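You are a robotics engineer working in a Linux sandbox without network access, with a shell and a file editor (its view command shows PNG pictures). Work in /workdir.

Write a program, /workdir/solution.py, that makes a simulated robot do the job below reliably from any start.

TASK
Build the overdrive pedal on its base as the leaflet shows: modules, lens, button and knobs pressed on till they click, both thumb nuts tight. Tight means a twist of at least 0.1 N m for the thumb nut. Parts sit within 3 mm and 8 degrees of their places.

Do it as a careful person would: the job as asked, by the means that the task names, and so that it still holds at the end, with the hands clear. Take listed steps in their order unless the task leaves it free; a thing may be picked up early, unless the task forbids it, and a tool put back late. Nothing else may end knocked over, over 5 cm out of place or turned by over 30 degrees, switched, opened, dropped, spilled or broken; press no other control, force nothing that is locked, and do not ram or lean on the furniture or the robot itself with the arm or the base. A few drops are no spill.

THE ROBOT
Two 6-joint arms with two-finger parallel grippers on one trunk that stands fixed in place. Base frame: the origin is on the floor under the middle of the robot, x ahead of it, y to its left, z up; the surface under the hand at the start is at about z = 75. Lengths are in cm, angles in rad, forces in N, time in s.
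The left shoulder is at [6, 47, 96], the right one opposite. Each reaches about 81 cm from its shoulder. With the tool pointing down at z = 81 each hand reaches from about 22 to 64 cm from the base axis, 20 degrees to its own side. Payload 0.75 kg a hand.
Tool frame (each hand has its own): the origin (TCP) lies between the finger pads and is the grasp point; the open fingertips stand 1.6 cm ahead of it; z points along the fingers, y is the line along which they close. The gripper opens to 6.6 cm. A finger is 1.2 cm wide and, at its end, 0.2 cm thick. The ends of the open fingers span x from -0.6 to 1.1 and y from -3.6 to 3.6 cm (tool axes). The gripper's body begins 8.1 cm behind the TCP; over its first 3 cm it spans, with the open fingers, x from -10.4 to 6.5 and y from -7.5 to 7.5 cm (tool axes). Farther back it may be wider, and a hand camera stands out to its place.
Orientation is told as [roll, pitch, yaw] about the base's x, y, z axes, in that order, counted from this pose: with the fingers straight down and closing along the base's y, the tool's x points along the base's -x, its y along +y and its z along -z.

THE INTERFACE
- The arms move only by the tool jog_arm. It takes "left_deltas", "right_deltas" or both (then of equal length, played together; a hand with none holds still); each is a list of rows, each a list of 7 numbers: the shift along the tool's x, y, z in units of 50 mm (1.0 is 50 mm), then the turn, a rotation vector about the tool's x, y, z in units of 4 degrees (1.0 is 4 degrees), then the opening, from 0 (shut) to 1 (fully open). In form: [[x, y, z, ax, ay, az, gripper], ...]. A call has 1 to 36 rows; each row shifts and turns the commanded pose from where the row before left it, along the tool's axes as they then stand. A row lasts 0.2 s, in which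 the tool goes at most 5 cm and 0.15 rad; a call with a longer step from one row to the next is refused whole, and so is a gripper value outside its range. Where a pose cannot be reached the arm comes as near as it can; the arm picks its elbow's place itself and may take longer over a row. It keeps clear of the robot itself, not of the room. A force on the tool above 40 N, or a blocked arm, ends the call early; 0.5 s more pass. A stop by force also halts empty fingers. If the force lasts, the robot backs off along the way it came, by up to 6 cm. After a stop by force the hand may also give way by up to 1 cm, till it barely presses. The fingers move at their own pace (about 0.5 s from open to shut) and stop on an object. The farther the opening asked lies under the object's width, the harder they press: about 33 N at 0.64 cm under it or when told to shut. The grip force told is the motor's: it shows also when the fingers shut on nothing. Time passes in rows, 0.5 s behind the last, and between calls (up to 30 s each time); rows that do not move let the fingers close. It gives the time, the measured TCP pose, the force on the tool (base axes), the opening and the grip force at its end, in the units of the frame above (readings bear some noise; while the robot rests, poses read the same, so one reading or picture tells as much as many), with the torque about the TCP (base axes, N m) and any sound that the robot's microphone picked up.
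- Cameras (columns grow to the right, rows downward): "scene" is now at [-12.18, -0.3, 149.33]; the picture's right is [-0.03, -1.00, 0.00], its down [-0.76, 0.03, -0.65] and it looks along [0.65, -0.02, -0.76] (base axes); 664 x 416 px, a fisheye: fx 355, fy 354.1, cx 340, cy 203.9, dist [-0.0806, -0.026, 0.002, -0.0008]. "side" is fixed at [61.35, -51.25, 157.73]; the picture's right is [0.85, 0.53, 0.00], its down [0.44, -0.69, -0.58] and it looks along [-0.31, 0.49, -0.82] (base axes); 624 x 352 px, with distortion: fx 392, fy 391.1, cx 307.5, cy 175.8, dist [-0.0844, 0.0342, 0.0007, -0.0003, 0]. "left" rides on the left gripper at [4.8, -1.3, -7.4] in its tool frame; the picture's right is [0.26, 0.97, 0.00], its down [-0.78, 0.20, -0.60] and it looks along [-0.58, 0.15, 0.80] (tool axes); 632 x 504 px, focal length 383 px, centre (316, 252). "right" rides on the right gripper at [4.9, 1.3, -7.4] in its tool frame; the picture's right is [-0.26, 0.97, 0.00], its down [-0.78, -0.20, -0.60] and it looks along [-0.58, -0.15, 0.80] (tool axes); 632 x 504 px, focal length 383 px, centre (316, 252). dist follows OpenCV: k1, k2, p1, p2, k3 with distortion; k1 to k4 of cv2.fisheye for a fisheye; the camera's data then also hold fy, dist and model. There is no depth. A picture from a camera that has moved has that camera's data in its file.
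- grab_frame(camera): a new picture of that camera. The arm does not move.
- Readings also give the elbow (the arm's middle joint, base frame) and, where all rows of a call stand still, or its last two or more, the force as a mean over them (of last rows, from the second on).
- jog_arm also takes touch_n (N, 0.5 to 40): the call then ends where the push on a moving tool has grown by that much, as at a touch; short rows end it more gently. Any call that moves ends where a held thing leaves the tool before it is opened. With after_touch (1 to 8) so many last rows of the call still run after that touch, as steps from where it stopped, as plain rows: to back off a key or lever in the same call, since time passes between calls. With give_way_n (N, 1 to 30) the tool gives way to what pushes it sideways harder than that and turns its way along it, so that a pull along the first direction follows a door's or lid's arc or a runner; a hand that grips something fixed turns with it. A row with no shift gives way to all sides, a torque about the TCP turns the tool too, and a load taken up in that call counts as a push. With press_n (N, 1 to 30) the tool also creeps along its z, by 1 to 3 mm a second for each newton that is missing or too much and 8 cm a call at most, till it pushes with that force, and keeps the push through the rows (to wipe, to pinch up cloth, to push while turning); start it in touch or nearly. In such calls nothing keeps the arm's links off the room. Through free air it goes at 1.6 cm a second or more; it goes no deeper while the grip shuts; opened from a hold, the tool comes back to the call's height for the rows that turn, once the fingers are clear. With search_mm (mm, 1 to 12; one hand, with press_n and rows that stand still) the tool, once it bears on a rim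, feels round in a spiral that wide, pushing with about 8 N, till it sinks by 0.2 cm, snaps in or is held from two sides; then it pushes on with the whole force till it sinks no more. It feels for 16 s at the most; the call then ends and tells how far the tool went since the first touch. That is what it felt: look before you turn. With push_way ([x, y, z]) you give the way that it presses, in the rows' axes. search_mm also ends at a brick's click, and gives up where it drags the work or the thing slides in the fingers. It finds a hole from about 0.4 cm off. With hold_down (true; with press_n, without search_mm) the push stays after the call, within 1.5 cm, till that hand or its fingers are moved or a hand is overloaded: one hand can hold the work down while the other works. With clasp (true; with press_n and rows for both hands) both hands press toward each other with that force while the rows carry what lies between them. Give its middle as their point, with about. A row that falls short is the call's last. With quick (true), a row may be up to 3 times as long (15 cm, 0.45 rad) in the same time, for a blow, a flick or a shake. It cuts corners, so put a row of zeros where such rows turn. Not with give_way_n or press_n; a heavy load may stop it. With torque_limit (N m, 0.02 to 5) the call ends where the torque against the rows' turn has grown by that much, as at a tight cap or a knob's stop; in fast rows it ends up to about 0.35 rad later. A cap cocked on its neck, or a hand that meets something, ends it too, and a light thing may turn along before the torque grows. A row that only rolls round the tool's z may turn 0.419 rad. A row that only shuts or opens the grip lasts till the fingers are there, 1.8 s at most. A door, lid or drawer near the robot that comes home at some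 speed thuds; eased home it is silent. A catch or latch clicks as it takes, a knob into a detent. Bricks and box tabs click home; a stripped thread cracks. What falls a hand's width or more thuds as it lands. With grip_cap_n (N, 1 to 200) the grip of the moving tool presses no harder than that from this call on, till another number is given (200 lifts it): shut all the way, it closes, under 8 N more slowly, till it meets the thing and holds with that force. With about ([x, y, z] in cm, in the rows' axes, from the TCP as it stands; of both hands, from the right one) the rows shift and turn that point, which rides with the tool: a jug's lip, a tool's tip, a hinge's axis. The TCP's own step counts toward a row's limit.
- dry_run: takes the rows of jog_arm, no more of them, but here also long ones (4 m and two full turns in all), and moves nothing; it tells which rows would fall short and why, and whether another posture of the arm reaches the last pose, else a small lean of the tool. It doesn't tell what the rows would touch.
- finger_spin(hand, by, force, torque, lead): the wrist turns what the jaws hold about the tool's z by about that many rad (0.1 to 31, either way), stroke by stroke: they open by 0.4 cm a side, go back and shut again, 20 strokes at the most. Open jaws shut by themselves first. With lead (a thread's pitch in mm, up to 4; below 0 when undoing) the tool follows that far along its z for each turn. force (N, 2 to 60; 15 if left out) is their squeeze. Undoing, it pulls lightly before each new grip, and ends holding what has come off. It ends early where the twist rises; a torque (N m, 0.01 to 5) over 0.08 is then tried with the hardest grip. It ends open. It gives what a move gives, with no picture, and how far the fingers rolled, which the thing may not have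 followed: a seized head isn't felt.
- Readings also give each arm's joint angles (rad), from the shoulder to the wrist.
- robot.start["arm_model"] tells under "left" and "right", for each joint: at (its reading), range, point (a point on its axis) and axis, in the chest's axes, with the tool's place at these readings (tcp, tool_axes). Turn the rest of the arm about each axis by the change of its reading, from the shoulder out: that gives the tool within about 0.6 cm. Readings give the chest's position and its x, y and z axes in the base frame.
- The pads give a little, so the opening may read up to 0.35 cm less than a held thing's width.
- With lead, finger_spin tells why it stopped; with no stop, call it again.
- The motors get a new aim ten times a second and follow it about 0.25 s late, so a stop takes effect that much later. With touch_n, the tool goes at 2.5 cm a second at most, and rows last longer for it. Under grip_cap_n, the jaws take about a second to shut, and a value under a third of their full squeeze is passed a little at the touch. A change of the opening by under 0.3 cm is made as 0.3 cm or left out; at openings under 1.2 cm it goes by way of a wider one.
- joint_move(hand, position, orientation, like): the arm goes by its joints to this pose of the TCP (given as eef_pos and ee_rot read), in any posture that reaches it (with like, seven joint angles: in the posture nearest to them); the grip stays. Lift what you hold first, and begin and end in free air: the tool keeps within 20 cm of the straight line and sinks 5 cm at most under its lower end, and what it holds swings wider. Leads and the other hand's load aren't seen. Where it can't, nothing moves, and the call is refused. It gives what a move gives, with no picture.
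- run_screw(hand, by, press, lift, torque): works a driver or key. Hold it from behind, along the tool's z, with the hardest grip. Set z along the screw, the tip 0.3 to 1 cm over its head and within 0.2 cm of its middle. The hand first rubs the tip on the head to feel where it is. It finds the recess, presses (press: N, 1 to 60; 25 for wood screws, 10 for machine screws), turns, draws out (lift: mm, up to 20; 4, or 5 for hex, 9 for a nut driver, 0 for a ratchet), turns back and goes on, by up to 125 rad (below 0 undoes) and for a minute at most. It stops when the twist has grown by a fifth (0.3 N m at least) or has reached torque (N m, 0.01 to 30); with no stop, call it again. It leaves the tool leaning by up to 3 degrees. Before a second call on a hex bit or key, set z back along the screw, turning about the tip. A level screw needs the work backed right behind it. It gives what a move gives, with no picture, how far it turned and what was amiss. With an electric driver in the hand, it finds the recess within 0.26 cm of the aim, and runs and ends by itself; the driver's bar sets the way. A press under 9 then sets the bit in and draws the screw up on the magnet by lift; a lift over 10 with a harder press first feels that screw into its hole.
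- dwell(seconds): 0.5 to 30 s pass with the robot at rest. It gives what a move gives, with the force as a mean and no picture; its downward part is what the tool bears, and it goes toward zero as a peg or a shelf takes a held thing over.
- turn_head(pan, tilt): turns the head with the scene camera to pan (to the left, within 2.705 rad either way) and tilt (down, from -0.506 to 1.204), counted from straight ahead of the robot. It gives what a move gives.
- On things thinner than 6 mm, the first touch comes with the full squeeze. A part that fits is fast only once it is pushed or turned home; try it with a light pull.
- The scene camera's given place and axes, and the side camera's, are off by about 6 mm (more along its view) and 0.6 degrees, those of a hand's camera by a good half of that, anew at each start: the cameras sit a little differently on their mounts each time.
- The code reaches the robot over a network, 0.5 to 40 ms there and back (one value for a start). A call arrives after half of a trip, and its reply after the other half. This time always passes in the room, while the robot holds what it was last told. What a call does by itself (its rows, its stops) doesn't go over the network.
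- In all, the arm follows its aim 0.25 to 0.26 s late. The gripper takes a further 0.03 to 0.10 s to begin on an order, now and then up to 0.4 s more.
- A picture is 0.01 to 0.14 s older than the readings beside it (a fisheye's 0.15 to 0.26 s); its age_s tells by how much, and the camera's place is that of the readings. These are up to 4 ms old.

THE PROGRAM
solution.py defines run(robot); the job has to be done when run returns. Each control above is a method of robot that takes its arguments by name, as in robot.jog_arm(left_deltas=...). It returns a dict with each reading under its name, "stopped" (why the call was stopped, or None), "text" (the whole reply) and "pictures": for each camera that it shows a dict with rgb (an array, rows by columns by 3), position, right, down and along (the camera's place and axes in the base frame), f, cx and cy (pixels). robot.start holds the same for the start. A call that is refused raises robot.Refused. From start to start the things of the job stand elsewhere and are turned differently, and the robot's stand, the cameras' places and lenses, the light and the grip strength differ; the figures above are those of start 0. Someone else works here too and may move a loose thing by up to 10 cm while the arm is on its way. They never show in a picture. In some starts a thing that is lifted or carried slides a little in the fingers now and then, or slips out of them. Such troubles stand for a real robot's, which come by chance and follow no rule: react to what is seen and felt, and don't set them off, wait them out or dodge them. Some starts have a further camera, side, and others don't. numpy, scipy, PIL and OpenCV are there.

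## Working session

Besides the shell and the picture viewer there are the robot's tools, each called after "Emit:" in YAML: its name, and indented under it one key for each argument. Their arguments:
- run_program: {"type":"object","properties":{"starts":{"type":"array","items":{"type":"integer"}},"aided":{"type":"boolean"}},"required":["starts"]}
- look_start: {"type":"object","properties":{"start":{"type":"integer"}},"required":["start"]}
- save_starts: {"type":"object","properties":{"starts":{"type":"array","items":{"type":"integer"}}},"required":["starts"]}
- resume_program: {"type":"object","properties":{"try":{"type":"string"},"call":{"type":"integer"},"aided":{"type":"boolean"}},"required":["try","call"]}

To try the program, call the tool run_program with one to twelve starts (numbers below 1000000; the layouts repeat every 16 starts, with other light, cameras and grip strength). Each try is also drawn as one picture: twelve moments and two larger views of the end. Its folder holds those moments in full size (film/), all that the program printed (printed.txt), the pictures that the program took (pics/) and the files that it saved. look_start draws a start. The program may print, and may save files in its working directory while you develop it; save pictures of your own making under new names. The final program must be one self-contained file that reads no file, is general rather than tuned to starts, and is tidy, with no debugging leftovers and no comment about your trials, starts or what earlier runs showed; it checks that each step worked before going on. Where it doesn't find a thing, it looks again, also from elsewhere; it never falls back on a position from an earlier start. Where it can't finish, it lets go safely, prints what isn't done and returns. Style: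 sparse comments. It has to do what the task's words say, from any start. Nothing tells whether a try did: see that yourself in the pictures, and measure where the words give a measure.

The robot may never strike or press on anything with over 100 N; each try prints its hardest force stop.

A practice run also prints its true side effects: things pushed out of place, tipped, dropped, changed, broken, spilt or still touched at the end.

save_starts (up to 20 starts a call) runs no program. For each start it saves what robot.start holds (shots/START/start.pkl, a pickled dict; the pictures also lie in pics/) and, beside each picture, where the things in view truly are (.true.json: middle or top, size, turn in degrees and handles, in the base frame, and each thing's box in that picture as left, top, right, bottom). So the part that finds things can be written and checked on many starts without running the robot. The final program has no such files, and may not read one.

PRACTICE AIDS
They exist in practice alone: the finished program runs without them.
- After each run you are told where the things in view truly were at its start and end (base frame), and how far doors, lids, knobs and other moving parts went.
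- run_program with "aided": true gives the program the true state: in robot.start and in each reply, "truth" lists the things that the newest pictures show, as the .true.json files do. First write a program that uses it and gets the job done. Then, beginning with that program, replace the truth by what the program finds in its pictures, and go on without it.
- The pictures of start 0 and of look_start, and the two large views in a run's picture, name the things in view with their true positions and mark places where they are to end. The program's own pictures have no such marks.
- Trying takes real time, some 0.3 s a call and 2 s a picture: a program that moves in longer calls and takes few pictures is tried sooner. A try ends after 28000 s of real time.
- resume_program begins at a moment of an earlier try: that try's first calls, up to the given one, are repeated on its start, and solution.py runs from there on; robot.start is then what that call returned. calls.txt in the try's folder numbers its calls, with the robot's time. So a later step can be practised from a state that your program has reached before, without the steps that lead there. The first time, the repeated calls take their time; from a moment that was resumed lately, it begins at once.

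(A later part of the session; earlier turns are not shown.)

Emit:
run_program:
  starts: [73,80,81,82,83,84,85,86,87,88,89,90]
  aided: true

```text
start 73: the program ran to its end; ended at 1609 s after 982 calls; force stops 0; side effects: none; picture: runs/043_start73/film.png
truly, at the start (base frame, cm): block battery middle [38.4, -16.1, 76.7], turned 83.0 degrees; long spacer middle [35.5, 41.8, 76.8], turned 108.0 degrees; long spacer middle [45.8, 28.9, 76.8], turned 158.0 degrees; pedal circuit board middle [52.0, 15.0, 78.8], turned -90.0 degrees; short spacer middle [40.7, 44.2, 76.7], turned -94.0 degrees; pedal cover middle [53.6, 45.4, 78.2], turned -91.0 degrees; tone module middle [53.1, -5.2, 76.5], turned -67.0 degrees; tone module middle [45.7, -17.4, 76.5], turned 85.0 degrees; tone module middle [53.8, -1.0, 76.6], turned -87.0 degrees; thumb nut middle [49.9, -15.3, 76.5], turned 24.0 degrees; thumb nut middle [42.7, -9.7, 76.5], turned -54.0 degrees; lamp lens middle [45.4, -13.8, 76.4], turned 10.0 degrees; foot button middle [50.8, -25.6, 76.5], turned -156.0 degrees; pedal knob middle [47.7, -1.0, 76.8], turned -90.0 degrees; pedal knob middle [42.8, -2.3, 76.8], turned -134.0 degrees; pedal knob middle [50.9, -11.5, 76.8], turned -34.0 degrees
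truly, at the end (base frame, cm): block battery middle [42.7, 14.9, 77.2], turned -90.0 degrees; long spacer middle [42.7, 5.4, 77.3], turned 63.0 degrees; long spacer middle [42.7, 24.4, 77.3], turned 127.0 degrees; pedal circuit board middle [42.6, 14.9, 80.2], turned -90.0 degrees; pedal cover middle [42.6, 14.9, 78.7], turned -90.0 degrees; tone module middle [42.6, 19.6, 79.2], turned -90.0 degrees; tone module middle [42.6, 16.2, 79.2], turned 90.0 degrees; tone module middle [42.7, 11.7, 79.2], turned -90.0 degrees; thumb nut middle [42.7, 5.4, 81.0], turned -4.0 degrees; thumb nut middle [42.7, 24.4, 81.0], turned -75.0 degrees; lamp lens middle [42.6, 11.5, 80.9], turned 10.0 degrees; foot button middle [42.7, 8.5, 81.9], turned -124.0 degrees; pedal knob middle [42.6, 21.3, 81.4], turned -75.0 degrees; pedal knob middle [42.6, 17.9, 81.4], turned -119.0 degrees; pedal knob middle [42.6, 14.5, 81.4], turned -13.0 degrees; letter middle [46.8, -40.0, 75.2], turned -178.0 degrees
truly, parts that move: adding machine zero key slides from 0 (shut) to 3 (open) mm: -0 at the start, -0 to -0 on the way, -0 at the end; adding machine one key slides from 0 (shut) to 3 (open) mm: -0 at the start, -0 to -0 on the way, -0 at the end; adding machine total key slides from 0 (shut) to 3 (open) mm: -0 at the start, -0 to -0 on the way, -0 at the end
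The pedal is built.
2760 s; cpu 170 MB 258

start 80: the program ran to its end; ended at 1663 s after 1000 calls; force stops 0; side effects: none; picture: runs/043_start80/film.png
truly, at the start (base frame, cm): block battery middle [35.0, -25.1, 76.7], turned -85.0 degrees; long spacer middle [34.1, 17.0, 76.8], turned 104.0 degrees; long spacer middle [40.4, 36.5, 76.8], turned 125.0 degrees; pedal circuit board middle [52.0, 5.0, 78.8], turned -90.0 degrees; short spacer middle [37.0, 15.4, 76.7], turned -59.0 degrees; short spacer middle [46.1, 34.3, 76.7], turned -54.0 degrees; pedal cover middle [51.8, 30.5, 78.2], turned -90.0 degrees; tone module middle [53.4, -18.2, 76.5], turned 93.0 degrees; tone module middle [53.8, -21.0, 76.6], turned -96.0 degrees; tone module middle [44.3, -25.2, 76.5], turned 1.0 degrees; thumb nut middle [44.2, -15.0, 76.5], turned -47.0 degrees; thumb nut middle [53.7, -14.7, 76.5], turned 18.0 degrees; lamp lens middle [42.5, -19.2, 76.4], turned -23.0 degrees; foot button middle [44.3, -31.6, 76.5], turned 173.0 degrees; pedal knob middle [49.5, -10.4, 76.8], turned 159.0 degrees; pedal knob middle [48.5, -15.8, 76.8], turned 88.0 degrees
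truly, at the end (base frame, cm): block battery middle [42.7, 4.9, 77.2], turned -90.0 degrees; long spacer middle [42.8, 14.4, 77.3], turned 103.0 degrees; long spacer middle [42.8, -4.6, 77.3], turned 55.0 degrees; pedal circuit board middle [42.7, 4.9, 80.2], turned -90.0 degrees; short spacer middle [42.7, 14.4, 79.2], turned -107.0 degrees; short spacer middle [42.7, -4.6, 79.2], turned -97.0 degrees; pedal cover middle [42.7, 4.9, 78.7], turned -90.0 degrees; tone module middle [42.7, 9.6, 79.2], turned -90.0 degrees; tone module middle [42.7, 6.2, 79.2], turned -90.0 degrees; tone module middle [42.7, 1.7, 79.2], turned -91.0 degrees; thumb nut middle [42.7, 14.4, 81.0], turned -65.0 degrees; thumb nut middle [42.7, -4.6, 81.0], turned 31.0 degrees; lamp lens middle [42.7, 1.5, 80.9], turned 22.0 degrees; foot button middle [42.7, -1.5, 81.9], turned -157.0 degrees; pedal knob middle [42.7, 11.3, 81.4], turned 159.0 degrees; pedal knob middle [42.7, 7.9, 81.4], turned 102.0 degrees
Trying again, as the red module did not click.
The pedal is built.
2855 s; cpu 199 MB 266

start 81: the program ran to its end; ended at 2139 s after 1287 calls; force stops 1, the hardest at 54 N; side effects: none; picture: runs/043_start81/film.png
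truly, at the start (base frame, cm): block battery middle [34.5, -15.7, 76.7], turned -109.0 degrees; long spacer middle [36.1, 5.0, 76.8], turned 135.0 degrees; long spacer middle [45.6, 24.1, 76.8], turned 106.0 degrees; pedal circuit board middle [52.0, 0.0, 78.8], turned -90.0 degrees; short spacer middle [32.0, 15.6, 75.8], turned 136.0 degrees; short spacer middle [46.5, 14.1, 76.7], turned -64.0 degrees; pedal cover middle [51.8, 25.5, 78.2], turned -90.0 degrees; tone module middle [53.0, -12.6, 76.5], turned 72.0 degrees; tone module middle [51.1, -21.0, 76.5], turned 54.0 degrees; tone module middle [45.0, -30.2, 76.5], turned 65.0 degrees; thumb nut middle [48.8, -12.7, 76.5], turned 79.0 degrees; thumb nut middle [42.7, -26.0, 76.5], turned 17.0 degrees; lamp lens middle [53.8, -31.0, 76.4], turned -90.0 degrees; foot button middle [44.1, -35.2, 76.5], turned -169.0 degrees; pedal knob middle [52.9, -25.6, 76.8], turned 111.0 degrees; pedal knob middle [53.8, -17.4, 76.8], turned -93.0 degrees
truly, at the end (base frame, cm): block battery middle [42.7, 0.0, 77.2], turned -90.0 degrees; long spacer middle [42.8, 9.5, 77.3], turned 127.0 degrees; long spacer middle [42.7, -9.5, 77.3], turned 105.0 degrees; pedal circuit board middle [36.5, 8.6, 77.1], turned 92.0 degrees; short spacer middle [32.0, 15.6, 75.8], turned 136.0 degrees; short spacer middle [46.5, 14.1, 76.7], turned -64.0 degrees; pedal cover middle [51.8, 25.5, 78.2], turned -90.0 degrees; tone module middle [37.4, 4.0, 77.6], turned -89.0 degrees; tone module middle [42.2, 29.6, 76.6], turned -175.0 degrees; tone module middle [37.2, 11.8, 77.8], turned 92.0 degrees; thumb nut middle [48.8, -12.7, 76.5], turned 79.0 degrees; thumb nut middle [42.7, -26.0, 76.5], turned 17.0 degrees; lamp lens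 middle [53.8, -31.0, 76.4], turned -90.0 degrees; foot button middle [44.1, -35.2, 76.5], turned -169.0 degrees; pedal knob middle [52.9, -25.6, 76.8], turned 111.0 degrees; pedal knob middle [53.8, -17.4, 76.8], turned -93.0 degrees
Trying again, as the blue module did not click.
Trying again, as the red module went missing.
Trying again, as the red module did not click.
Trying again, as the red module went missing.
Trying again, as a red module was not found.
Trying again, as a red module was not found.
Trying again, as a red module was not found.
Trying again, as a red module was not found.
Trying again, as a red module was not found.
Trying again, as a red module was not found.
Trying again, as a red module was not found.
Stopped: a red module was not found. Not done: blue module, short spacer, short spacer, cover, nut, nut, button, lens, knob, knob, knob.
2765 s; cpu 282 MB 270

start 82: the program ran to its end; ended at 1825 s after 1114 calls; force stops 0; side effects: none; picture: runs/043_start82/film.png
truly, at the start (base frame, cm): block battery middle [42.6, -28.4, 76.7], turned -29.0 degrees; long spacer middle [33.9, 18.5, 75.9], turned 102.0 degrees; long spacer middle [56.0, 20.2, 76.8], turned 2.0 degrees; pedal circuit board middle [57.0, 0.0, 78.8], turned -90.0 degrees; short spacer middle [41.4, 16.1, 76.7], turned -50.0 degrees; short spacer middle [52.6, 20.7, 76.7], turned -135.0 degrees; pedal cover middle [47.4, 32.6, 78.2], turned 23.0 degrees; tone module middle [53.4, -19.4, 76.5], turned -99.0 degrees; tone module middle [57.3, -16.4, 76.5], turned -157.0 degrees; tone module middle [47.9, -29.6, 76.5], turned -26.0 degrees; thumb nut middle [47.4, -16.0, 76.5], turned -90.0 degrees; thumb nut middle [51.9, -23.1, 76.5], turned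 -42.0 degrees; lamp lens middle [57.0, -22.6, 76.4], turned 149.0 degrees; foot button middle [48.8, -36.4, 76.5], turned 146.0 degrees; pedal knob middle [52.8, -13.7, 76.8], turned -5.0 degrees; pedal knob middle [58.1, -25.8, 76.8], turned -179.0 degrees
truly, at the end (base frame, cm): block battery middle [47.6, -0.1, 77.2], turned -90.0 degrees; long spacer middle [47.7, -9.6, 77.3], turned 100.0 degrees; long spacer middle [47.7, 9.4, 77.3], turned 29.0 degrees; pedal circuit board middle [47.7, 0.0, 80.2], turned -90.0 degrees; pedal cover middle [47.7, 0.0, 78.7], turned -90.0 degrees; tone module middle [47.7, 4.7, 79.2], turned 90.0 degrees; tone module middle [47.7, 1.3, 79.2], turned -90.0 degrees; tone module middle [47.7, -3.2, 79.2], turned -89.0 degrees; thumb nut middle [47.7, 9.4, 81.0], turned -62.0 degrees; thumb nut middle [47.7, -9.6, 81.0], turned -49.0 degrees; lamp lens middle [47.6, -3.4, 80.9], turned -170.0 degrees; foot button middle [47.7, -6.4, 81.9], turned -171.0 degrees; pedal knob middle [47.7, 6.4, 81.4], turned -20.0 degrees; pedal knob middle [47.7, -0.4, 81.4], turned -149.0 degrees; pedal knob middle [47.7, 3.0, 81.4], turned -61.0 degrees; letter middle [51.8, -55.0, 75.2], turned -178.0 degrees
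truly, parts that move: adding machine zero key slides from 0 (shut) to 3 (open) mm: -0 at the start, -0 to -0 on the way, -0 at the end; adding machine one key slides from 0 (shut) to 3 (open) mm: -0 at the start, -0 to -0 on the way, -0 at the end; adding machine total key slides from 0 (shut) to 3 (open) mm: -0 at the start, -0 to -0 on the way, -0 at the end
Trying again, as the red module did not click.
Trying again, as the yellow module did not click.
Trying again, as the short spacer went missing.
The pedal is built.
3018 s; cpu 226 MB 279

start 83: the program ran to its end; ended at 1492 s after 915 calls; force stops 0; side effects: none; picture: runs/043_start83/film.png
truly, at the start (base frame, cm): block battery middle [39.9, -28.9, 76.7], turned 50.0 degrees; long spacer middle [36.1, 26.8, 76.8], turned 136.0 degrees; long spacer middle [50.8, 18.3, 76.8], turned -155.0 degrees; pedal circuit board middle [52.0, 0.0, 78.8], turned -90.0 degrees; short spacer middle [31.4, 8.8, 75.8], turned -115.0 degrees; short spacer middle [53.4, 33.4, 76.7], turned -9.0 degrees; pedal cover middle [46.3, 33.8, 78.2], turned -85.0 degrees; tone module middle [53.2, -12.8, 76.5], turned -154.0 degrees; tone module middle [53.8, -26.0, 76.6], turned -96.0 degrees; tone module middle [53.8, -16.0, 76.6], turned -87.0 degrees; thumb nut middle [43.1, -17.2, 76.5], turned -169.0 degrees; thumb nut middle [42.4, -21.0, 76.5], turned -90.0 degrees; lamp lens middle [53.8, -31.0, 76.4], turned -90.0 degrees; foot button middle [50.3, -38.4, 76.5], turned 47.0 degrees; pedal knob middle [47.7, -16.0, 76.8], turned -90.0 degrees; pedal knob middle [47.7, -21.4, 76.8], turned -90.0 degrees
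truly, at the end (base frame, cm): block battery middle [42.7, 0.0, 77.2], turned -90.0 degrees; long spacer middle [42.7, -9.5, 77.3], turned 136.0 degrees; pedal circuit board middle [42.7, 0.0, 80.2], turned -90.0 degrees; short spacer middle [42.7, 9.5, 79.2], turned -172.0 degrees; short spacer middle [42.7, -9.5, 79.2], turned -49.0 degrees; pedal cover middle [42.7, 0.0, 78.7], turned -90.0 degrees; tone module middle [42.7, 4.7, 79.2], turned -90.0 degrees; tone module middle [42.7, 1.3, 79.2], turned -90.0 degrees; tone module middle [42.7, -3.2, 79.2], turned -90.0 degrees; thumb nut middle [42.7, 9.5, 81.0], turned 175.0 degrees; thumb nut middle [42.7, -9.5, 81.0], turned -96.0 degrees; lamp lens middle [42.7, -3.4, 80.9], turned -14.0 degrees; foot button middle [42.7, -6.4, 81.9], turned 79.0 degrees; pedal knob middle [42.7, 6.4, 81.4], turned -76.0 degrees; pedal knob middle [42.7, 3.0, 81.4], turned -77.0 degrees; pedal knob middle [42.7, -0.4, 81.4], turned 25.0 degrees
The pedal is built.
2606 s; cpu 163 MB 269

start 84: the program ran to its end; ended at 1964 s after 1076 calls; force stops 0; side effects: none; picture: runs/043_start84/film.png
truly, at the start (base frame, cm): block battery middle [40.8, -12.0, 76.7], turned -11.0 degrees; long spacer middle [37.3, 27.6, 75.9], turned 138.0 degrees; long spacer middle [59.2, 19.3, 76.8], turned 2.0 degrees; pedal circuit board middle [57.0, 5.0, 78.8], turned -90.0 degrees; short spacer middle [41.8, 24.8, 76.7], turned 12.0 degrees; short spacer middle [53.7, 20.0, 76.7], turned 57.0 degrees; pedal cover middle [58.9, 34.1, 78.2], turned 14.0 degrees; tone module middle [57.2, -24.1, 76.5], turned -145.0 degrees; tone module middle [57.6, -15.1, 76.5], turned 36.0 degrees; tone module middle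 [56.4, -9.3, 76.5], turned -8.0 degrees; thumb nut middle [47.4, -11.0, 76.5], turned -90.0 degrees; thumb nut middle [47.4, -16.0, 76.5], turned -90.0 degrees; lamp lens middle [48.1, -27.0, 76.4], turned 137.0 degrees; foot button middle [48.9, -32.6, 76.5], turned 159.0 degrees; pedal knob middle [52.7, -11.0, 76.8], turned -90.0 degrees; pedal knob middle [52.7, -16.4, 76.8], turned -90.0 degrees
truly, at the end (base frame, cm): block battery middle [47.7, 4.9, 77.2], turned -91.0 degrees; long spacer middle [47.6, -4.5, 77.3], turned 95.0 degrees; long spacer middle [47.7, 14.5, 77.3], turned -43.0 degrees; pedal circuit board middle [47.6, 5.0, 80.2], turned -90.0 degrees; short spacer middle [47.7, -4.5, 79.2], turned -18.0 degrees; pedal cover middle [47.6, 5.0, 78.7], turned -90.0 degrees; tone module middle [47.6, 9.7, 79.2], turned 90.0 degrees; tone module middle [47.6, 6.3, 79.2], turned 90.0 degrees; tone module middle [47.6, 1.8, 79.2], turned -89.0 degrees; thumb nut middle [47.7, 14.5, 81.0], turned -82.0 degrees; thumb nut middle [47.7, -4.5, 81.0], turned -102.0 degrees; lamp lens middle [47.6, 1.6, 80.9], turned 180.0 degrees; foot button middle [47.6, -1.4, 81.9], turned -170.0 degrees; pedal knob middle [47.6, 11.4, 81.4], turned -16.0 degrees; pedal knob middle [47.6, 8.0, 81.4], turned -47.0 degrees; pedal knob middle [47.6, 4.6, 81.4], turned -91.0 degrees
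Trying again, as the yellow module did not click.
Trying again, as the knob was not caught.
Trying again, as the knob was not caught.
The pedal is built.
3346 s; cpu 225 MB 270

start 85: the program ran to its end; ended at 1767 s after 1040 calls; force stops 0; side effects: none; picture: runs/043_start85/film.png
truly, at the start (base frame, cm): block battery middle [35.2, -13.8, 76.7], turned -59.0 degrees; long spacer middle [37.6, 9.1, 76.8], turned 128.0 degrees; long spacer middle [50.9, 12.8, 76.8], turned 28.0 degrees; pedal circuit board middle [52.0, 0.0, 78.8], turned -90.0 degrees; short spacer middle [32.3, 9.5, 75.8], turned 94.0 degrees; short spacer middle [57.5, 13.9, 75.6], turned 84.0 degrees; pedal cover middle [40.9, 31.7, 78.2], turned -21.0 degrees; tone module middle [52.9, -21.6, 76.5], turned 136.0 degrees; tone module middle [53.8, -26.0, 76.6], turned -96.0 degrees; tone module middle [49.3, -17.2, 76.5], turned 93.0 degrees; thumb nut middle [42.4, -16.0, 76.5], turned -90.0 degrees; thumb nut middle [45.7, -14.0, 76.5], turned -119.0 degrees; lamp lens middle [49.4, -24.5, 76.4], turned 92.0 degrees; foot button middle [44.9, -38.2, 76.5], turned -38.0 degrees; pedal knob middle [44.1, -30.9, 76.8], turned 80.0 degrees; pedal knob middle [47.7, -21.4, 76.8], turned -90.0 degrees
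truly, at the end (base frame, cm): block battery middle [42.6, -0.1, 77.2], turned -90.0 degrees; long spacer middle [42.7, 9.4, 77.3], turned 84.0 degrees; long spacer middle [42.7, -9.6, 77.3], turned 0.0 degrees; pedal circuit board middle [42.7, -0.1, 80.2], turned -90.0 degrees; pedal cover middle [42.7, -0.1, 78.7], turned -90.0 degrees; tone module middle [42.7, 4.6, 79.2], turned 90.0 degrees; tone module middle [42.7, 1.2, 79.2], turned -90.0 degrees; tone module middle [42.7, -3.3, 79.2], turned -90.0 degrees; thumb nut middle [42.7, -9.5, 81.0], turned -124.0 degrees; thumb nut middle [42.7, 9.5, 81.0], turned -141.0 degrees; lamp lens middle [42.7, -3.5, 80.9], turned 168.0 degrees; foot button middle [42.7, -6.5, 81.9], turned -7.0 degrees; pedal knob middle [42.7, 2.9, 81.4], turned 107.0 degrees; pedal knob middle [42.7, 6.3, 81.4], turned -75.0 degrees; pedal knob middle [42.7, -0.5, 81.4], turned -49.0 degrees; letter middle [46.8, -55.0, 75.2], turned -178.0 degrees
truly, parts that move: adding machine zero key slides from 0 (shut) to 3 (open) mm: -0 at the start, -0 to -0 on the way, -0 at the end; adding machine total key slides from 0 (shut) to 3 (open) mm: -0 at the start, -0 to -0 on the way, -0 at the end; adding machine one key slides from 0 (shut) to 3 (open) mm: -0 at the start, -0 to -0 on the way, -0 at the end
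Trying again, as the red module did not click.
Trying again, as the short spacer went missing.
The pedal is built.
2953 s; cpu 208 MB 268

start 86: the program ran to its end; ended at 2151 s after 1238 calls; force stops 0; side effects: none; picture: runs/043_start86/film.png
truly, at the start (base frame, cm): block battery middle [42.3, -11.9, 76.7], turned 95.0 degrees; long spacer middle [38.4, 20.8, 76.8], turned 51.0 degrees; long spacer middle [38.3, -0.3, 76.8], turned 36.0 degrees; pedal circuit board middle [57.0, 10.0, 78.8], turned -90.0 degrees; short spacer middle [36.5, 8.6, 75.6], turned 94.0 degrees; short spacer middle [49.9, 37.3, 76.7], turned -149.0 degrees; pedal cover middle [59.4, 41.9, 78.2], turned 93.0 degrees; tone module middle [48.2, -15.8, 76.5], turned -143.0 degrees; tone module middle [51.7, -17.4, 76.5], turned -61.0 degrees; tone module middle [58.1, -4.4, 76.5], turned 95.0 degrees; thumb nut middle [54.8, -4.1, 76.5], turned 93.0 degrees; thumb nut middle [47.6, -5.3, 76.5], turned 58.0 degrees; lamp lens middle [52.8, -7.8, 76.4], turned -98.0 degrees; foot button middle [56.4, -31.0, 76.5], turned 121.0 degrees; pedal knob middle [53.7, -11.9, 76.8], turned 10.0 degrees; pedal knob middle [47.7, -22.0, 76.8], turned 178.0 degrees
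truly, at the end (base frame, cm): block battery middle [47.7, 10.1, 77.2], turned -90.0 degrees; long spacer middle [47.7, 19.6, 77.3], turned 52.0 degrees; long spacer middle [47.7, 0.6, 77.3], turned 62.0 degrees; pedal circuit board middle [47.7, 10.1, 80.2], turned -90.0 degrees; short spacer middle [47.7, 19.6, 79.2], turned -39.0 degrees; short spacer middle [47.6, 0.6, 79.2], turned 156.0 degrees; pedal cover middle [47.7, 10.2, 78.7], turned -91.0 degrees; tone module middle [47.7, 14.8, 79.2], turned 89.0 degrees; tone module middle [47.7, 11.4, 79.2], turned -90.0 degrees; tone module middle [47.7, 6.9, 79.2], turned -91.0 degrees; thumb nut middle [47.7, 19.6, 81.0], turned 99.0 degrees; thumb nut middle [47.7, 0.6, 81.0], turned 44.0 degrees; lamp lens middle [47.6, 6.8, 80.9], turned -99.0 degrees; foot button middle [47.6, 3.7, 81.9], turned 135.0 degrees; pedal knob middle [47.7, 13.1, 81.4], turned -3.0 degrees; pedal knob middle [47.7, 9.7, 81.4], turned 179.0 degrees
Trying again, as the yellow module did not click.
Trying again, as the blue module did not click.
Trying again, as the knob was not caught.
Trying again, as the knob was not caught.
The pedal is built.
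3453 s; cpu 224 MB 268

start 87: the program ran to its end; ended at 1657 s after 1006 calls; force stops 0; side effects: none; picture: runs/043_start87/film.png
truly, at the start (base frame, cm): block battery middle [37.8, -16.1, 76.7], turned 0.0 degrees; long spacer middle [34.6, 36.6, 76.8], turned 103.0 degrees; long spacer middle [46.0, 38.8, 76.8], turned -111.0 degrees; pedal circuit board middle [52.0, 15.0, 78.8], turned -90.0 degrees; short spacer middle [36.1, 28.7, 76.7], turned 149.0 degrees; short spacer middle [43.2, 31.8, 76.7], turned 42.0 degrees; pedal cover middle [44.3, 46.9, 78.2], turned 164.0 degrees; tone module middle [53.8, -6.0, 76.6], turned -82.0 degrees; tone module middle [42.6, -12.6, 76.5], turned -68.0 degrees; tone module middle [47.4, -8.4, 76.5], turned 114.0 degrees; thumb nut middle [42.6, -3.2, 76.5], turned 24.0 degrees; thumb nut middle [52.4, -8.8, 76.5], turned -89.0 degrees; lamp lens middle [42.9, 1.1, 76.4], turned 128.0 degrees; foot button middle [49.2, -21.0, 76.5], turned 20.0 degrees; pedal knob middle [51.3, -1.8, 76.8], turned -19.0 degrees; pedal knob middle [42.4, -7.7, 76.8], turned -50.0 degrees
truly, at the end (base frame, cm): block battery middle [42.6, 15.1, 77.2], turned -90.0 degrees; long spacer middle [42.6, 24.5, 77.3], turned 76.0 degrees; long spacer middle [42.6, 5.5, 77.3], turned -142.0 degrees; pedal circuit board middle [42.6, 15.1, 80.2], turned -90.0 degrees; short spacer middle [42.6, 5.6, 79.2], turned 100.0 degrees; short spacer middle [42.6, 24.5, 79.2], turned 71.0 degrees; pedal cover middle [42.5, 15.1, 78.7], turned -90.0 degrees; tone module middle [42.6, 19.8, 79.2], turned -90.0 degrees; tone module middle [42.6, 16.4, 79.2], turned 91.0 degrees; tone module middle [42.6, 11.9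, 79.2], turned -90.0 degrees; thumb nut middle [42.6, 24.5, 81.0], turned 21.0 degrees; thumb nut middle [42.6, 5.5, 81.0], turned -115.0 degrees; lamp lens middle [42.5, 11.7, 80.9], turned 161.0 degrees; foot button middle [42.6, 8.7, 81.9], turned 65.0 degrees; pedal knob middle [42.6, 21.5, 81.4], turned -49.0 degrees; pedal knob middle [42.6, 18.1, 81.4], turned -48.0 degrees
Trying again, as the blue module did not click.
Trying again, as the knob went missing.
The pedal is built.
2820 s; cpu 195 MB 281

start 88: the program ran to its end; ended at 1530 s after 874 calls; force stops 0; side effects: none; picture: runs/043_start88/film.png
truly, at the start (base frame, cm): block battery middle [36.3, -21.5, 76.7], turned -62.0 degrees; long spacer middle [36.7, 13.3, 76.8], turned 103.0 degrees; long spacer middle [50.3, 28.8, 76.8], turned -82.0 degrees; pedal circuit board middle [52.0, 0.0, 78.8], turned -90.0 degrees; short spacer middle [35.0, 10.4, 76.7], turned 47.0 degrees; short spacer middle [47.8, 9.9, 76.7], turned 84.0 degrees; pedal cover middle [40.2, 29.4, 78.2], turned -64.0 degrees; tone module middle [46.6, -14.0, 76.5], turned -42.0 degrees; tone module middle [51.1, -29.0, 76.5], turned 7.0 degrees; tone module middle [53.4, -13.9, 76.5], turned -115.0 degrees; thumb nut middle [42.4, -16.0, 76.5], turned -90.0 degrees; thumb nut middle [43.7, -26.6, 76.5], turned 20.0 degrees; lamp lens middle [53.8, -31.0, 76.4], turned -90.0 degrees; foot button middle [42.7, -40.8, 76.5], turned -36.0 degrees; pedal knob middle [45.6, -32.4, 76.8], turned -87.0 degrees; pedal knob middle [47.7, -21.4, 76.8], turned -90.0 degrees
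truly, at the end (base frame, cm): block battery middle [42.8, 0.0, 77.2], turned -90.0 degrees; long spacer middle [42.7, 9.6, 77.3], turned 101.0 degrees; long spacer middle [42.8, -9.4, 77.3], turned -146.0 degrees; pedal circuit board middle [45.5, 7.6, 78.7], turned 29.0 degrees; short spacer middle [35.0, 10.4, 76.7], turned 47.0 degrees; short spacer middle [52.7, 8.0, 76.7], turned 71.0 degrees; pedal cover middle [40.2, 29.4, 78.2], turned -64.0 degrees; tone module middle [40.7, 5.9, 78.1], turned -94.0 degrees; tone module middle [44.3, 7.1, 77.7], turned -151.0 degrees; tone module middle [48.2, 9.3, 77.7], turned -151.0 degrees; thumb nut middle [42.4, -16.0, 76.5], turned -90.0 degrees; thumb nut middle [43.7, -26.6, 76.5], turned 20.0 degrees; lamp lens middle [53.8, -31.0, 76.4], turned -90.0 degrees; foot button middle [42.7, -40.8, 76.5], turned -36.0 degrees; pedal knob middle [45.6, -32.4, 76.8], turned -87.0 degrees; pedal knob middle [47.7, -21.4, 76.8], turned -90.0 degrees
Trying again, as the red module did not click.
Trying again, as the blue module did not click.
Trying again, as the red module went missing.
Trying again, as the red module did not click.
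Trying again, as the red module was not caught.
Trying again, as the red module went missing.
Trying again, as the red module did not go in.
Trying again, as the red module did not click.
Trying again, as the red module went missing.
Trying again, as the red module was not caught.
Trying again, as the red module was not caught.
Trying again, as the red module went missing.
Stopped: the red module was not caught. Not done: blue module, short spacer, short spacer, cover, nut, nut, button, lens, knob, knob, knob.
2803 s; cpu 224 MB 275

start 89: the program ran to its end; ended at 1517 s after 945 calls; force stops 0; side effects: none; picture: runs/043_start89/film.png
truly, at the start (base frame, cm): block battery middle [38.4, -16.1, 76.7], turned 83.0 degrees; long spacer middle [35.5, 41.8, 76.8], turned 108.0 degrees; long spacer middle [45.8, 28.9, 76.8], turned 158.0 degrees; pedal circuit board middle [52.0, 15.0, 78.8], turned -90.0 degrees; short spacer middle [30.8, 10.6, 75.8], turned 166.0 degrees; short spacer middle [40.7, 44.2, 76.7], turned -94.0 degrees; pedal cover middle [53.6, 45.4, 78.2], turned -91.0 degrees; tone module middle [53.1, -5.2, 76.5], turned -67.0 degrees; tone module middle [45.7, -17.4, 76.5], turned 85.0 degrees; tone module middle [53.8, -1.0, 76.6], turned -87.0 degrees; thumb nut middle [49.9, -15.3, 76.5], turned 24.0 degrees; thumb nut middle [42.7, -9.7, 76.5], turned -54.0 degrees; lamp lens middle [45.4, -13.8, 76.4], turned 10.0 degrees; foot button middle [50.8, -25.6, 76.5], turned -156.0 degrees; pedal knob middle [47.7, -1.0, 76.8], turned -90.0 degrees; pedal knob middle [42.8, -2.3, 76.8], turned -134.0 degrees
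truly, at the end (base frame, cm): block battery middle [42.6, 15.1, 77.2], turned -90.0 degrees; long spacer middle [42.6, 5.4, 77.3], turned 64.0 degrees; long spacer middle [42.6, 24.5, 77.3], turned 143.0 degrees; pedal circuit board middle [42.6, 15.0, 80.2], turned -90.0 degrees; short spacer middle [42.6, 24.5, 79.2], turned -148.0 degrees; pedal cover middle [42.6, 15.0, 78.7], turned -90.0 degrees; tone module middle [42.6, 19.7, 79.2], turned 90.0 degrees; tone module middle [42.6, 16.3, 79.2], turned -90.0 degrees; tone module middle [42.6, 11.8, 79.2], turned -90.0 degrees; thumb nut middle [42.6, 5.5, 81.0], turned 17.0 degrees; thumb nut middle [42.6, 24.5, 81.0], turned -76.0 degrees; lamp lens middle [42.6, 11.6, 80.9], turned 10.0 degrees; foot button middle [42.6, 8.6, 81.9], turned -144.0 degrees; pedal knob middle [42.6, 21.4, 81.4], turned -75.0 degrees; pedal knob middle [42.6, 18.0, 81.4], turned -132.0 degrees; pedal knob middle [42.6, 14.6, 81.4], turned 32.0 degrees
Trying again, as the knob was not caught.
The pedal is built.
2617 s; cpu 177 MB 259

start 90: the program ran to its end; ended at 1795 s after 1057 calls; force stops 0; side effects: none; picture: runs/043_start90/film.png
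truly, at the start (base frame, cm): block battery middle [35.5, -8.9, 76.7], turned 108.0 degrees; long spacer middle [36.6, 1.3, 76.8], turned -67.0 degrees; long spacer middle [46.6, 15.2, 76.8], turned 0.0 degrees; pedal circuit board middle [52.0, 0.0, 78.8], turned -90.0 degrees; short spacer middle [34.1, 20.3, 76.7], turned 66.0 degrees; short spacer middle [45.5, 27.0, 76.7], turned -134.0 degrees; pedal cover middle [51.8, 25.5, 78.2], turned -90.0 degrees; tone module middle [43.4, -25.5, 76.5], turned -78.0 degrees; tone module middle [47.8, -12.7, 76.5], turned 89.0 degrees; tone module middle [50.3, -30.6, 76.5], turned -109.0 degrees; thumb nut middle [44.1, -13.3, 76.5], turned -79.0 degrees; thumb nut middle [50.1, -27.3, 76.5], turned -86.0 degrees; lamp lens middle [45.3, -20.3, 76.4], turned 77.0 degrees; foot button middle [44.8, -41.1, 76.5], turned 34.0 degrees; pedal knob middle [47.7, -16.0, 76.8], turned -90.0 degrees; pedal knob middle [53.3, -18.5, 76.8], turned 104.0 degrees
truly, at the end (base frame, cm): block battery middle [42.7, -0.1, 77.2], turned -90.0 degrees; long spacer middle [42.8, 9.5, 77.3], turned -45.0 degrees; pedal circuit board middle [42.7, 0.0, 80.2], turned -90.0 degrees; short spacer middle [42.8, 9.4, 79.2], turned 32.0 degrees; short spacer middle [42.7, -9.6, 79.2], turned -163.0 degrees; pedal cover middle [42.7, 0.0, 78.7], turned -90.0 degrees; tone module middle [42.7, 4.7, 79.2], turned -90.0 degrees; tone module middle [42.7, 1.3, 79.2], turned 89.0 degrees; tone module middle [42.7, -3.2, 79.2], turned 90.0 degrees; thumb nut middle [42.7, 9.4, 81.0], turned -129.0 degrees; thumb nut middle [42.7, -9.6, 81.0], turned -88.0 degrees; lamp lens middle [42.7, -3.4, 80.9], turned 125.0 degrees; foot button middle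 [42.7, -6.4, 81.9], turned 91.0 degrees; pedal knob middle [42.7, 6.4, 81.4], turned -76.0 degrees; pedal knob middle [42.7, 3.0, 81.4], turned 145.0 degrees; pedal knob middle [42.7, -0.4, 81.4], turned 30.0 degrees
Trying again, as the red module did not click.
Trying again, as the blue module did not click.
Trying again, as the lens went missing.
The pedal is built.
3045 s; cpu 211 MB 268
```

```bash
cd /workdir; for d in runs/043_*; do echo == $d; grep -A14 INSPECT $d/log.txt | grep "verify\|TROUBLE" | cut -c1-130 | sed 's/  */ /g' | awk '{printf "%s %s | ", $5, $6} END {print ""}'; done; W=200 dev/L 043_start81 | grep -A6 INSPECT | head -12;  W=200 dev/L 043_start88 | grep -A6 INSPECT | head -12
```

```text
== runs/043_start73
0.97 1.02 | 0.95 1.11 | 0.86 0.77 | 0.94 0.69 | 0.93 0.56 | 0.96 1.44 | 1.01 0.64 | 0.99 1.06 | 
== runs/043_start80
0.93 1.41 | 0.91 1.13 | 0.88 0.84 | 0.87 0.29 | 0.85 0.46 | 0.86 0.41 | 1.08 0.71 | 0.97 1.55 | 
== runs/043_start81
0.34 0.96 | the red | 
== runs/043_start82
0.45 0.85 | 0.9 1.56 | 0.86 1.01 | the short | 0.86 0.47 | 0.88 0.27 | 0.94 0.48 | 1.05 0.76 | 0.85 0.64 | 
== runs/043_start83
0.9 1.23 | 0.94 1.23 | 0.84 1.44 | 0.9 0.35 | 0.89 0.79 | 0.91 0.46 | 1.04 0.54 | 0.92 1.79 | 
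== runs/043_start84
0.97 0.92 | 0.92 1.07 | 0.9 0.88 | 0.85 0.3 | 0.86 0.82 | 0.83 0.59 | 1.04 0.26 | 0.98 1.49 | 
== runs/043_start85
0.93 1.31 | 0.93 1.05 | 0.86 1.08 | 0.88 1.88 | 0.87 0.42 | 0.88 0.36 | 1.03 0.99 | 0.91 2.66 | 
== runs/043_start86
0.94 1.32 | 0.91 1.12 | 0.94 0.62 | 0.9 1.06 | 0.91 1.2 | 0.89 0.51 | 1.02 0.77 | 0.97 1.01 | 
== runs/043_start87
0.9 1.75 | 0.9 1.93 | 0.89 1.38 | 0.87 0.61 | 0.86 0.45 | 0.87 0.38 | 1.01 1.03 | 0.95 1.52 | 
== runs/043_start88
0.34 1.3 | the red | 
== runs/043_start89
0.95 1.66 | 0.92 1.48 | 0.88 1.63 | 0.87 0.53 | 0.85 0.68 | 0.87 0.53 | 1.0 1.52 | 0.94 1.05 | 
== runs/043_start90
0.39 1.41 | 0.93 3.51 | 0.87 0.71 | 0.87 0.77 | 0.87 1.06 | 0.96 1.25 | 1.07 0.21 | 0.94 1.72 | 
[1622 c550 p191] INSPECT
[1629 c554 p193] verify 0.34 0.96 [ 0.61 0.36 0.41 0.28 0.61 -0.15] [0.15] ('T', [42.7, 4.7, 79.2], 90.0, 0)
[1629 c554 p193] TROUBLE the red module went missing 
[1645 c564 p198] move red module left final 0.43 (43.2,4.2) yaw -90 pitch 0 st 56.8 -> (43.2,4.2) yaw -90 pitch 0 st 56.9 w 2.0 open 3.2 hold [0.36 0. 1.42] ('T', [42.7, 4.7, 79.2], 90.0, 0)
[1650 c566 p199] sight red module 0.91 [ 0.05 -0.23 -0.05 -0. -0.02 0.54] 0.05
[1652 c568 p200] sight red module 0.79 [-0.21 0.32 0.09 0.01 0.12 -0.93] 0.05
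[1655 c571 p200] at grip [-0.25 -0.25 1.14 -0.14 -0.16 -0.01] [ 1.8 -3.2 -0.9]
[1638 c576 p206] INSPECT
[1645 c580 p208] verify 0.34 1.3 [ 0.36 0.6 0.9 -0.55 -0.44 0.26] [0.15] ('T', [42.7, 4.7, 79.2], -90.0, 0)
[1645 c580 p208] TROUBLE the red module went missing 
[1662 c590 p213] move red module left final 0.43 (42.7,3.8) yaw -90 pitch -0 st 56.9 -> (42.7,3.8) yaw -91 pitch 0 st 56.9 w 2.0 open 3.2 hold [0.36 0. 1.42] ('T', [42.7, 4.7, 79.2], -90.0, 0)
[1668 c592 p214] sight red module 0.92 [ 0.03 -0.13 -0.01 -0.01 -0.03 0.42] 0.05
[1670 c594 p215] sight red module 0.78 [-0.11 0.02 0.04 0.02 -0. -0.37] 0.05
[1673 c597 p215] at grip [-0.03 0.36 0.91 -0. 0.01 0.12] [ 2.4 -4.3 -0.9]
```

```bash
cd /workdir; python dev/v.py 043_start81 3 1 all 191 192 193 ; cp /tmp/a.png /tmp/b.png; cat dev/src/c_vision.py | sed -n 1,140p
```

```text
# ---------------------------------------------------------------- fitting shapes to pictures

def sample(image, uv):
    uv = uv.astype(np.float32)
    return cv2.remap(image, uv[..., 0], uv[..., 1], cv2.INTER_LINEAR, borderMode=cv2.BORDER_REPLICATE)


def shrunk(image, factor):
    return cv2.resize(image, None, fx=1 / factor, fy=1 / factor, interpolation=cv2.INTER_AREA)


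def ramp(x, low, high):
    return np.clip((x - low) / (high - low), 0, 1)


def tints(rgb):
    logs = np.log(rgb + 6)
    return logs[..., 0] - logs[..., 1], logs[..., 2] - logs[..., 1]


def mat_tint(rgb):
    """The tint of the grey-green mat in a picture, or None; it serves as the white balance."""
    small = shrunk(rgb, 4).astype(np.float32)
    a, b = tints(small[small[..., 1] > 45])
    green = (a < -0.03) & (a > -0.35) & (b < 0.1) & (b > -0.4) & (a + b < -0.13)
    if green.sum() < 800:
        return None
    a, b = a[green], b[green]
    near = abs(a - np.median(a)) < 0.03
    return np.array([np.median(a[near]), np.median(b[near])]) if near.sum() > 500 else None


# hue, its leeway, and the saturation from which a colour counts
HUES = {"wood": (-60, 22, 0.17), "brass": (-74, 17, 0.4), "yellow": (-82, 17, 0.35), "orange": (-42, 20, 0.4),
        "red": (-7, 17, 0.45), "green": (-142, 25, 0.35), "blue": (112, 30, 0.35)}
RING = {"white": 0.4, "black": 0.7}


class View:
    """A picture with its camera's pose, and the shapes (in the camera's frame) that may hide things in it."""

    def __init__(self, rgb, f, centre, pose, screens, balance):
        self.rgb, self.f, self.centre, self.pose, self.screens, self.balance = rgb, f, centre, pose, screens, balance
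        self.size = np.array(rgb.shape[1::-1])
        self.maps, self.whole, self.light = {}, None, None
        self.doubt, self.anchored = 0.15, False

    def cut(self, low, high, shrink=1):
        """A part of the picture, or a smaller copy, as a view of its own."""
        low = np.clip(low, 0, self.size - 16).astype(int)
        high = np.clip(high, low + 16, self.size).astype(int)
        rgb = shrunk(self.rgb[low[1]:high[1], low[0]:high[0]], shrink)
        centre = (self.centre - low + 0.5) / shrink - 0.5
        part = View(rgb, self.f / shrink, centre, self.pose, self.screens, self.balance)
        part.whole, part.doubt = self.whole or self, self.doubt
        return part

    def around(self, point, radius):
        p = apply(inv(self.pose), point)
        reach = 1.3 * radius * self.f / max(p[2] - radius / 2, 2) + 12
        return self.cut(self.pixel(p) - reach, self.pixel(p) + reach)

    def brightness(self):
        """How bright the mat is in the whole picture."""
        if self.light is None:
            small = self.cut((0, 0), self.size, 4)
            (a, b), bright = np.array(tints(small.map("smooth"))) - self.balance[:, None, None], small.rgb.max(2)
            mat = (abs(a) < 0.04) & (abs(b) < 0.1) & (bright > 35) & (small.map("clear") > 0)
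            self.light = np.median(bright[mat]) if mat.sum() > 200 else 90
        return self.light

    def map(self, name):
        if name not in self.maps:
            self.maps[name] = np.float32(self._make(name))
        return self.maps[name]

    def _make(self, name):
        if name == "smooth":
            return cv2.GaussianBlur(self.rgb.astype(np.float32), (0, 0), 0.6)
        smooth = self.map("smooth")
        if name == "clear":
            clear = np.ones(self.size[::-1], np.uint8)
            for shape, T, grow in self.screens:
                for corners in shape.corners:
                    self.fill(clear, apply(T, corners + grow * unit(corners - corners.mean(0))), 0)
            return clear
        if name == "edges":
            soft = cv2.GaussianBlur(smooth, (0, 0), 0.7)
            scale = (2.5 + 0.04 * soft.mean(2))[..., None] * 8
            gx, gy = cv2.Sobel(soft, -1, 1, 0) / scale, cv2.Sobel(soft, -1, 0, 1) / scale
            xx, xy, yy = (gx * gx).sum(2), (gx * gy).sum(2), (gy * gy).sum(2)
            field = np.dstack([xx - yy, 2 * xy]) / (xx + yy + np.sqrt(xx + yy) + 0.3)[..., None]
            return field * self.map("clear")[..., None]
        if name == "knots":
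            edges, blur = self.map("edges"), self.f / 55
            aligned = norm(cv2.GaussianBlur(edges, (0, 0), blur), axis=2)
            return 6 * (cv2.GaussianBlur(norm(edges, axis=2), (0, 0), blur) - aligned)
        if name == "tone":
            a, b = tints(cv2.GaussianBlur(smooth, (0, 0), 0.7))
            bright = smooth.max(2) / (self.whole or self).brightness()
            return np.stack([a - self.balance[0] - 0.15, b - self.balance[1] - 0.05, bright])
        a, b, bright = self.map("tone")
        colour, hue = np.hypot(a, b), np.arctan2(b, a) / DEG
        if name in HUES:
            centre, leeway, least = HUES[name]
            off = abs(wrap(hue - centre, 360))
            return ramp(colour, 0.6 * least, 1.4 * least) * ramp(off, 1.5 * leeway, 0.7 * leeway)
        grey = ramp(a, -0.11, -0.04) * ramp(a, 0.22, 0.12)
        if name == "mat":
            return ramp(abs(a + 0.14), 0.1, 0.05) * ramp(abs(b + 0.1), 0.26, 0.16)
        if name == "black":
            return ramp(bright, 0.7, 0.4) * ramp(colour, 0.45, 0.25) * np.maximum(grey, ramp(bright, 0.2, 0.1))
        if name == "navy":
            return ramp(bright, 1.1, 0.7) * ramp(b - 0.4 * a, 0.04, 0.14) * ramp(colour, 0.8, 0.55)
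        if name == "cream":
            return grey * ramp(b, -0.03, -0.1) * ramp(b, -0.65, -0.45) * ramp(bright, 0.25, 0.5)
        return grey * ramp(b, -0.34, -0.18) * ramp(b, 0.3, 0.2) * ramp(bright, 0.4, 0.7)

    def pixel(self, points):
        return points[..., :2] / np.maximum(points[..., 2:], 0.5) * self.f + self.centre

    def fill(self, image, corners, value, origin=0):
        """Draws the convex solid with these corners (camera frame)."""
        ahead = corners[:, 2] > 0.6
        if ahead.any() and not ahead.all():
            a, b = corners[ahead][:, None], corners[~ahead][None]
            cuts = a + (b - a) * (a[..., 2:] - 0.6) / (a[..., 2:] - b[..., 2:])
            corners = np.vstack([corners[ahead], cuts.reshape(-1, 3)])
        if ahead.any():
            hull = cv2.convexHull(((self.pixel(corners) - origin) * 16).astype(np.int32))
            cv2.fillConvexPoly(image, hull, value, shift=4)

    def on_plane(self, uv, z):
        ray = self.pose[:3, :3] @ np.r_[(uv - self.centre) / self.f, 1]
        return self.pose[:3, 3] + ray * (z - self.pose[2, 3]) / min(ray[2], -0.02)

    def shows(self, points, others=(), border=5):
        """Which points (camera frame) are inside the picture and not hidden."""
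```

View /tmp/b.png

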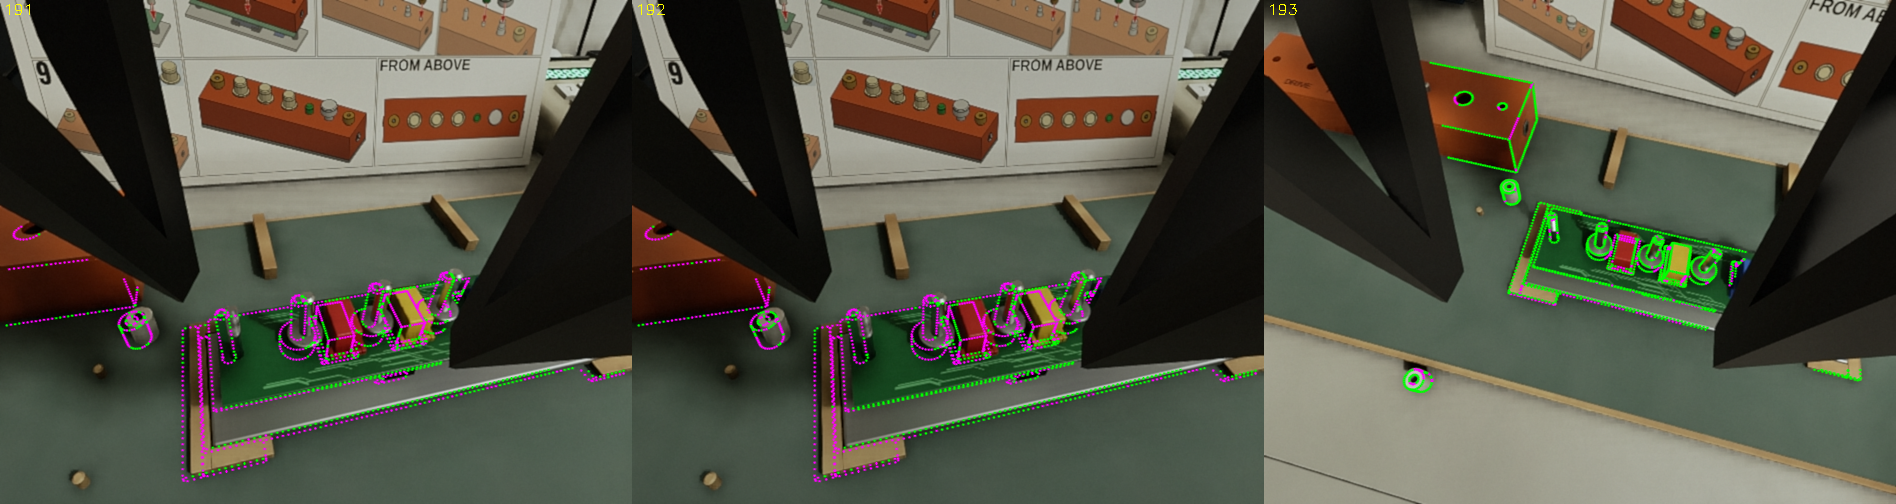

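```bash
cd /workdir; for r in 84 86 89; do W=200 dev/L 043_start$r | grep -B5 "was not caught" | grep -v " locate \|^--" | cut -c1-190; done
```

```text
[3018 c902 p292] move knob right stage 3.23 (53.0,-11.4) yaw 30 pitch 8 st 56.3 -> (40.4,0.2) yaw 60 pitch 7 st 55.9 w 1.68 open 2.9 hold [0.37 0. 1.07] ('T', [52.7, -11.0, 76.8], -90.0, 0)
[3024 c905 p293] sight knob 1.01 [-0.25 -0.48 0.06 -0.08 0.03 -0. ] 0.05
[3026 c907 p294] sight knob 0.97 [ 0.08 0.03 0.02 -0.09 0.09 -0. ] 0.05
[3036 c917 p294] at grip [ 0.43 -0. 1.92 -0.16 0.03 0.06] [-0.7 0.3 4.4]
[3038 c918 p294] gripped 2.05 1.68 33.6 [ 0.96 0.38 1.01 0.06 -0.17 0.11]
[3040 c920 p294] TROUBLE the knob was not caught 
[3043 c922 p294] move knob right stage 3.22 (52.8,-11.5) yaw 60 pitch 15 st 54.1 -> (40.4,4.6) yaw 60 pitch 15 st 56.8 w 1.68 open 2.9 hold [0.39 0. 1.07] ('T', [52.7, -11.1, 76.8], -90.0, 0
[3046 c924 p295] sight knob 0.99 [-0.79 -0.25 -0.04 -0.13 -0.02 -0. ] 0.05
[3047 c926 p296] sight knob 0.97 [ 0.16 -0.27 0.07 -0.16 0.09 -0. ] 0.15
[3057 c931 p296] at grip [ 0.33 0.41 1.14 -0.07 0.05 0.07] [0.3 0. 5.2]
[3060 c932 p296] gripped 1.99 1.68 33.2 [ 0.49 0.99 1.22 0.03 -0.02 0.06]
[3062 c934 p296] TROUBLE the knob was not caught 
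[3245 c1121 p350] move knob right stage 3.22 (53.7,-11.7) yaw 43 pitch 15 st 54.2 -> (40.2,4.6) yaw 60 pitch 15 st 56.7 w 1.68 open 2.9 hold [0.39 0. 1.07] ('T', [53.7, -11.8, 76.8], 10.0, 0
[3250 c1124 p351] sight knob 0.95 [ 0.17 1.75 -0.12 0.11 -0.04 0. ] 0.15
[3252 c1126 p352] sight knob 0.95 [-0.62 -0.63 0.07 -0.3 0.14 -0. ] 0.15
[3255 c1129 p352] at grip [ 0.17 0.46 0.66 0.18 -0.02 -0.02] [ 1.1 0.7 -1. ]
[3257 c1130 p352] gripped 1.97 1.68 32.7 [-0.02 0.36 -0.03 0.14 0.03 -0.02]
[3260 c1132 p352] TROUBLE the knob was not caught 
[3260 c1132 p352] move knob right stage 3.22 (53.7,-11.6) yaw 13 pitch 15 st 54.7 -> (40.2,4.6) yaw 60 pitch 15 st 56.7 w 1.68 open 2.9 hold [0.39 0. 1.07] ('T', [53.5, -12.0, 76.8], 7.0, 0)
[3263 c1134 p353] sight knob 0.95 [-0.45 -1.74 -0.09 0.09 -0.06 0. ] 0.15
[3265 c1136 p354] sight knob 0.87 [ 0.3 0.21 0.11 -0. 0.1 -0. ] 0.15
[3268 c1140 p354] at grip [ 0.47 0.16 0.57 0.1 -0.2 0.17] [ 1.5 1. -0.8]
[3269 c1141 p354] gripped 1.97 1.68 32.9 [ 0.63 -0.06 0.54 0.02 -0.23 0.09]
[3272 c1143 p354] TROUBLE the knob was not caught 
[2443 c853 p285] move knob right stage 3.06 (51.9,-11.3) yaw 41 pitch 8 st 55.5 -> (37.2,0.2) yaw 60 pitch 7 st 54.0 w 1.68 open 2.9 hold [0.37 0. 1.07] ('T', [50.9, -11.5, 76.8], -34.0, 0)
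[2449 c856 p286] sight knob 0.91 [-0.07 -0.29 0.03 -0.12 -0.11 -0. ] 0.15
[2451 c858 p287] sight knob 0.88 [-0.17 -0.19 0.05 -0.06 0.03 -0. ] 0.15
[2460 c864 p287] at grip [-0.04 -0.12 1.45 -0.04 -0.02 0.08] [ 2. 1.4 -1.8]
[2465 c865 p287] gripped 2.0 1.68 32.4 [ 0.76 -0.27 1.16 -0.03 -0.26 -0.07]
[2468 c867 p287] TROUBLE the knob was not caught 
```

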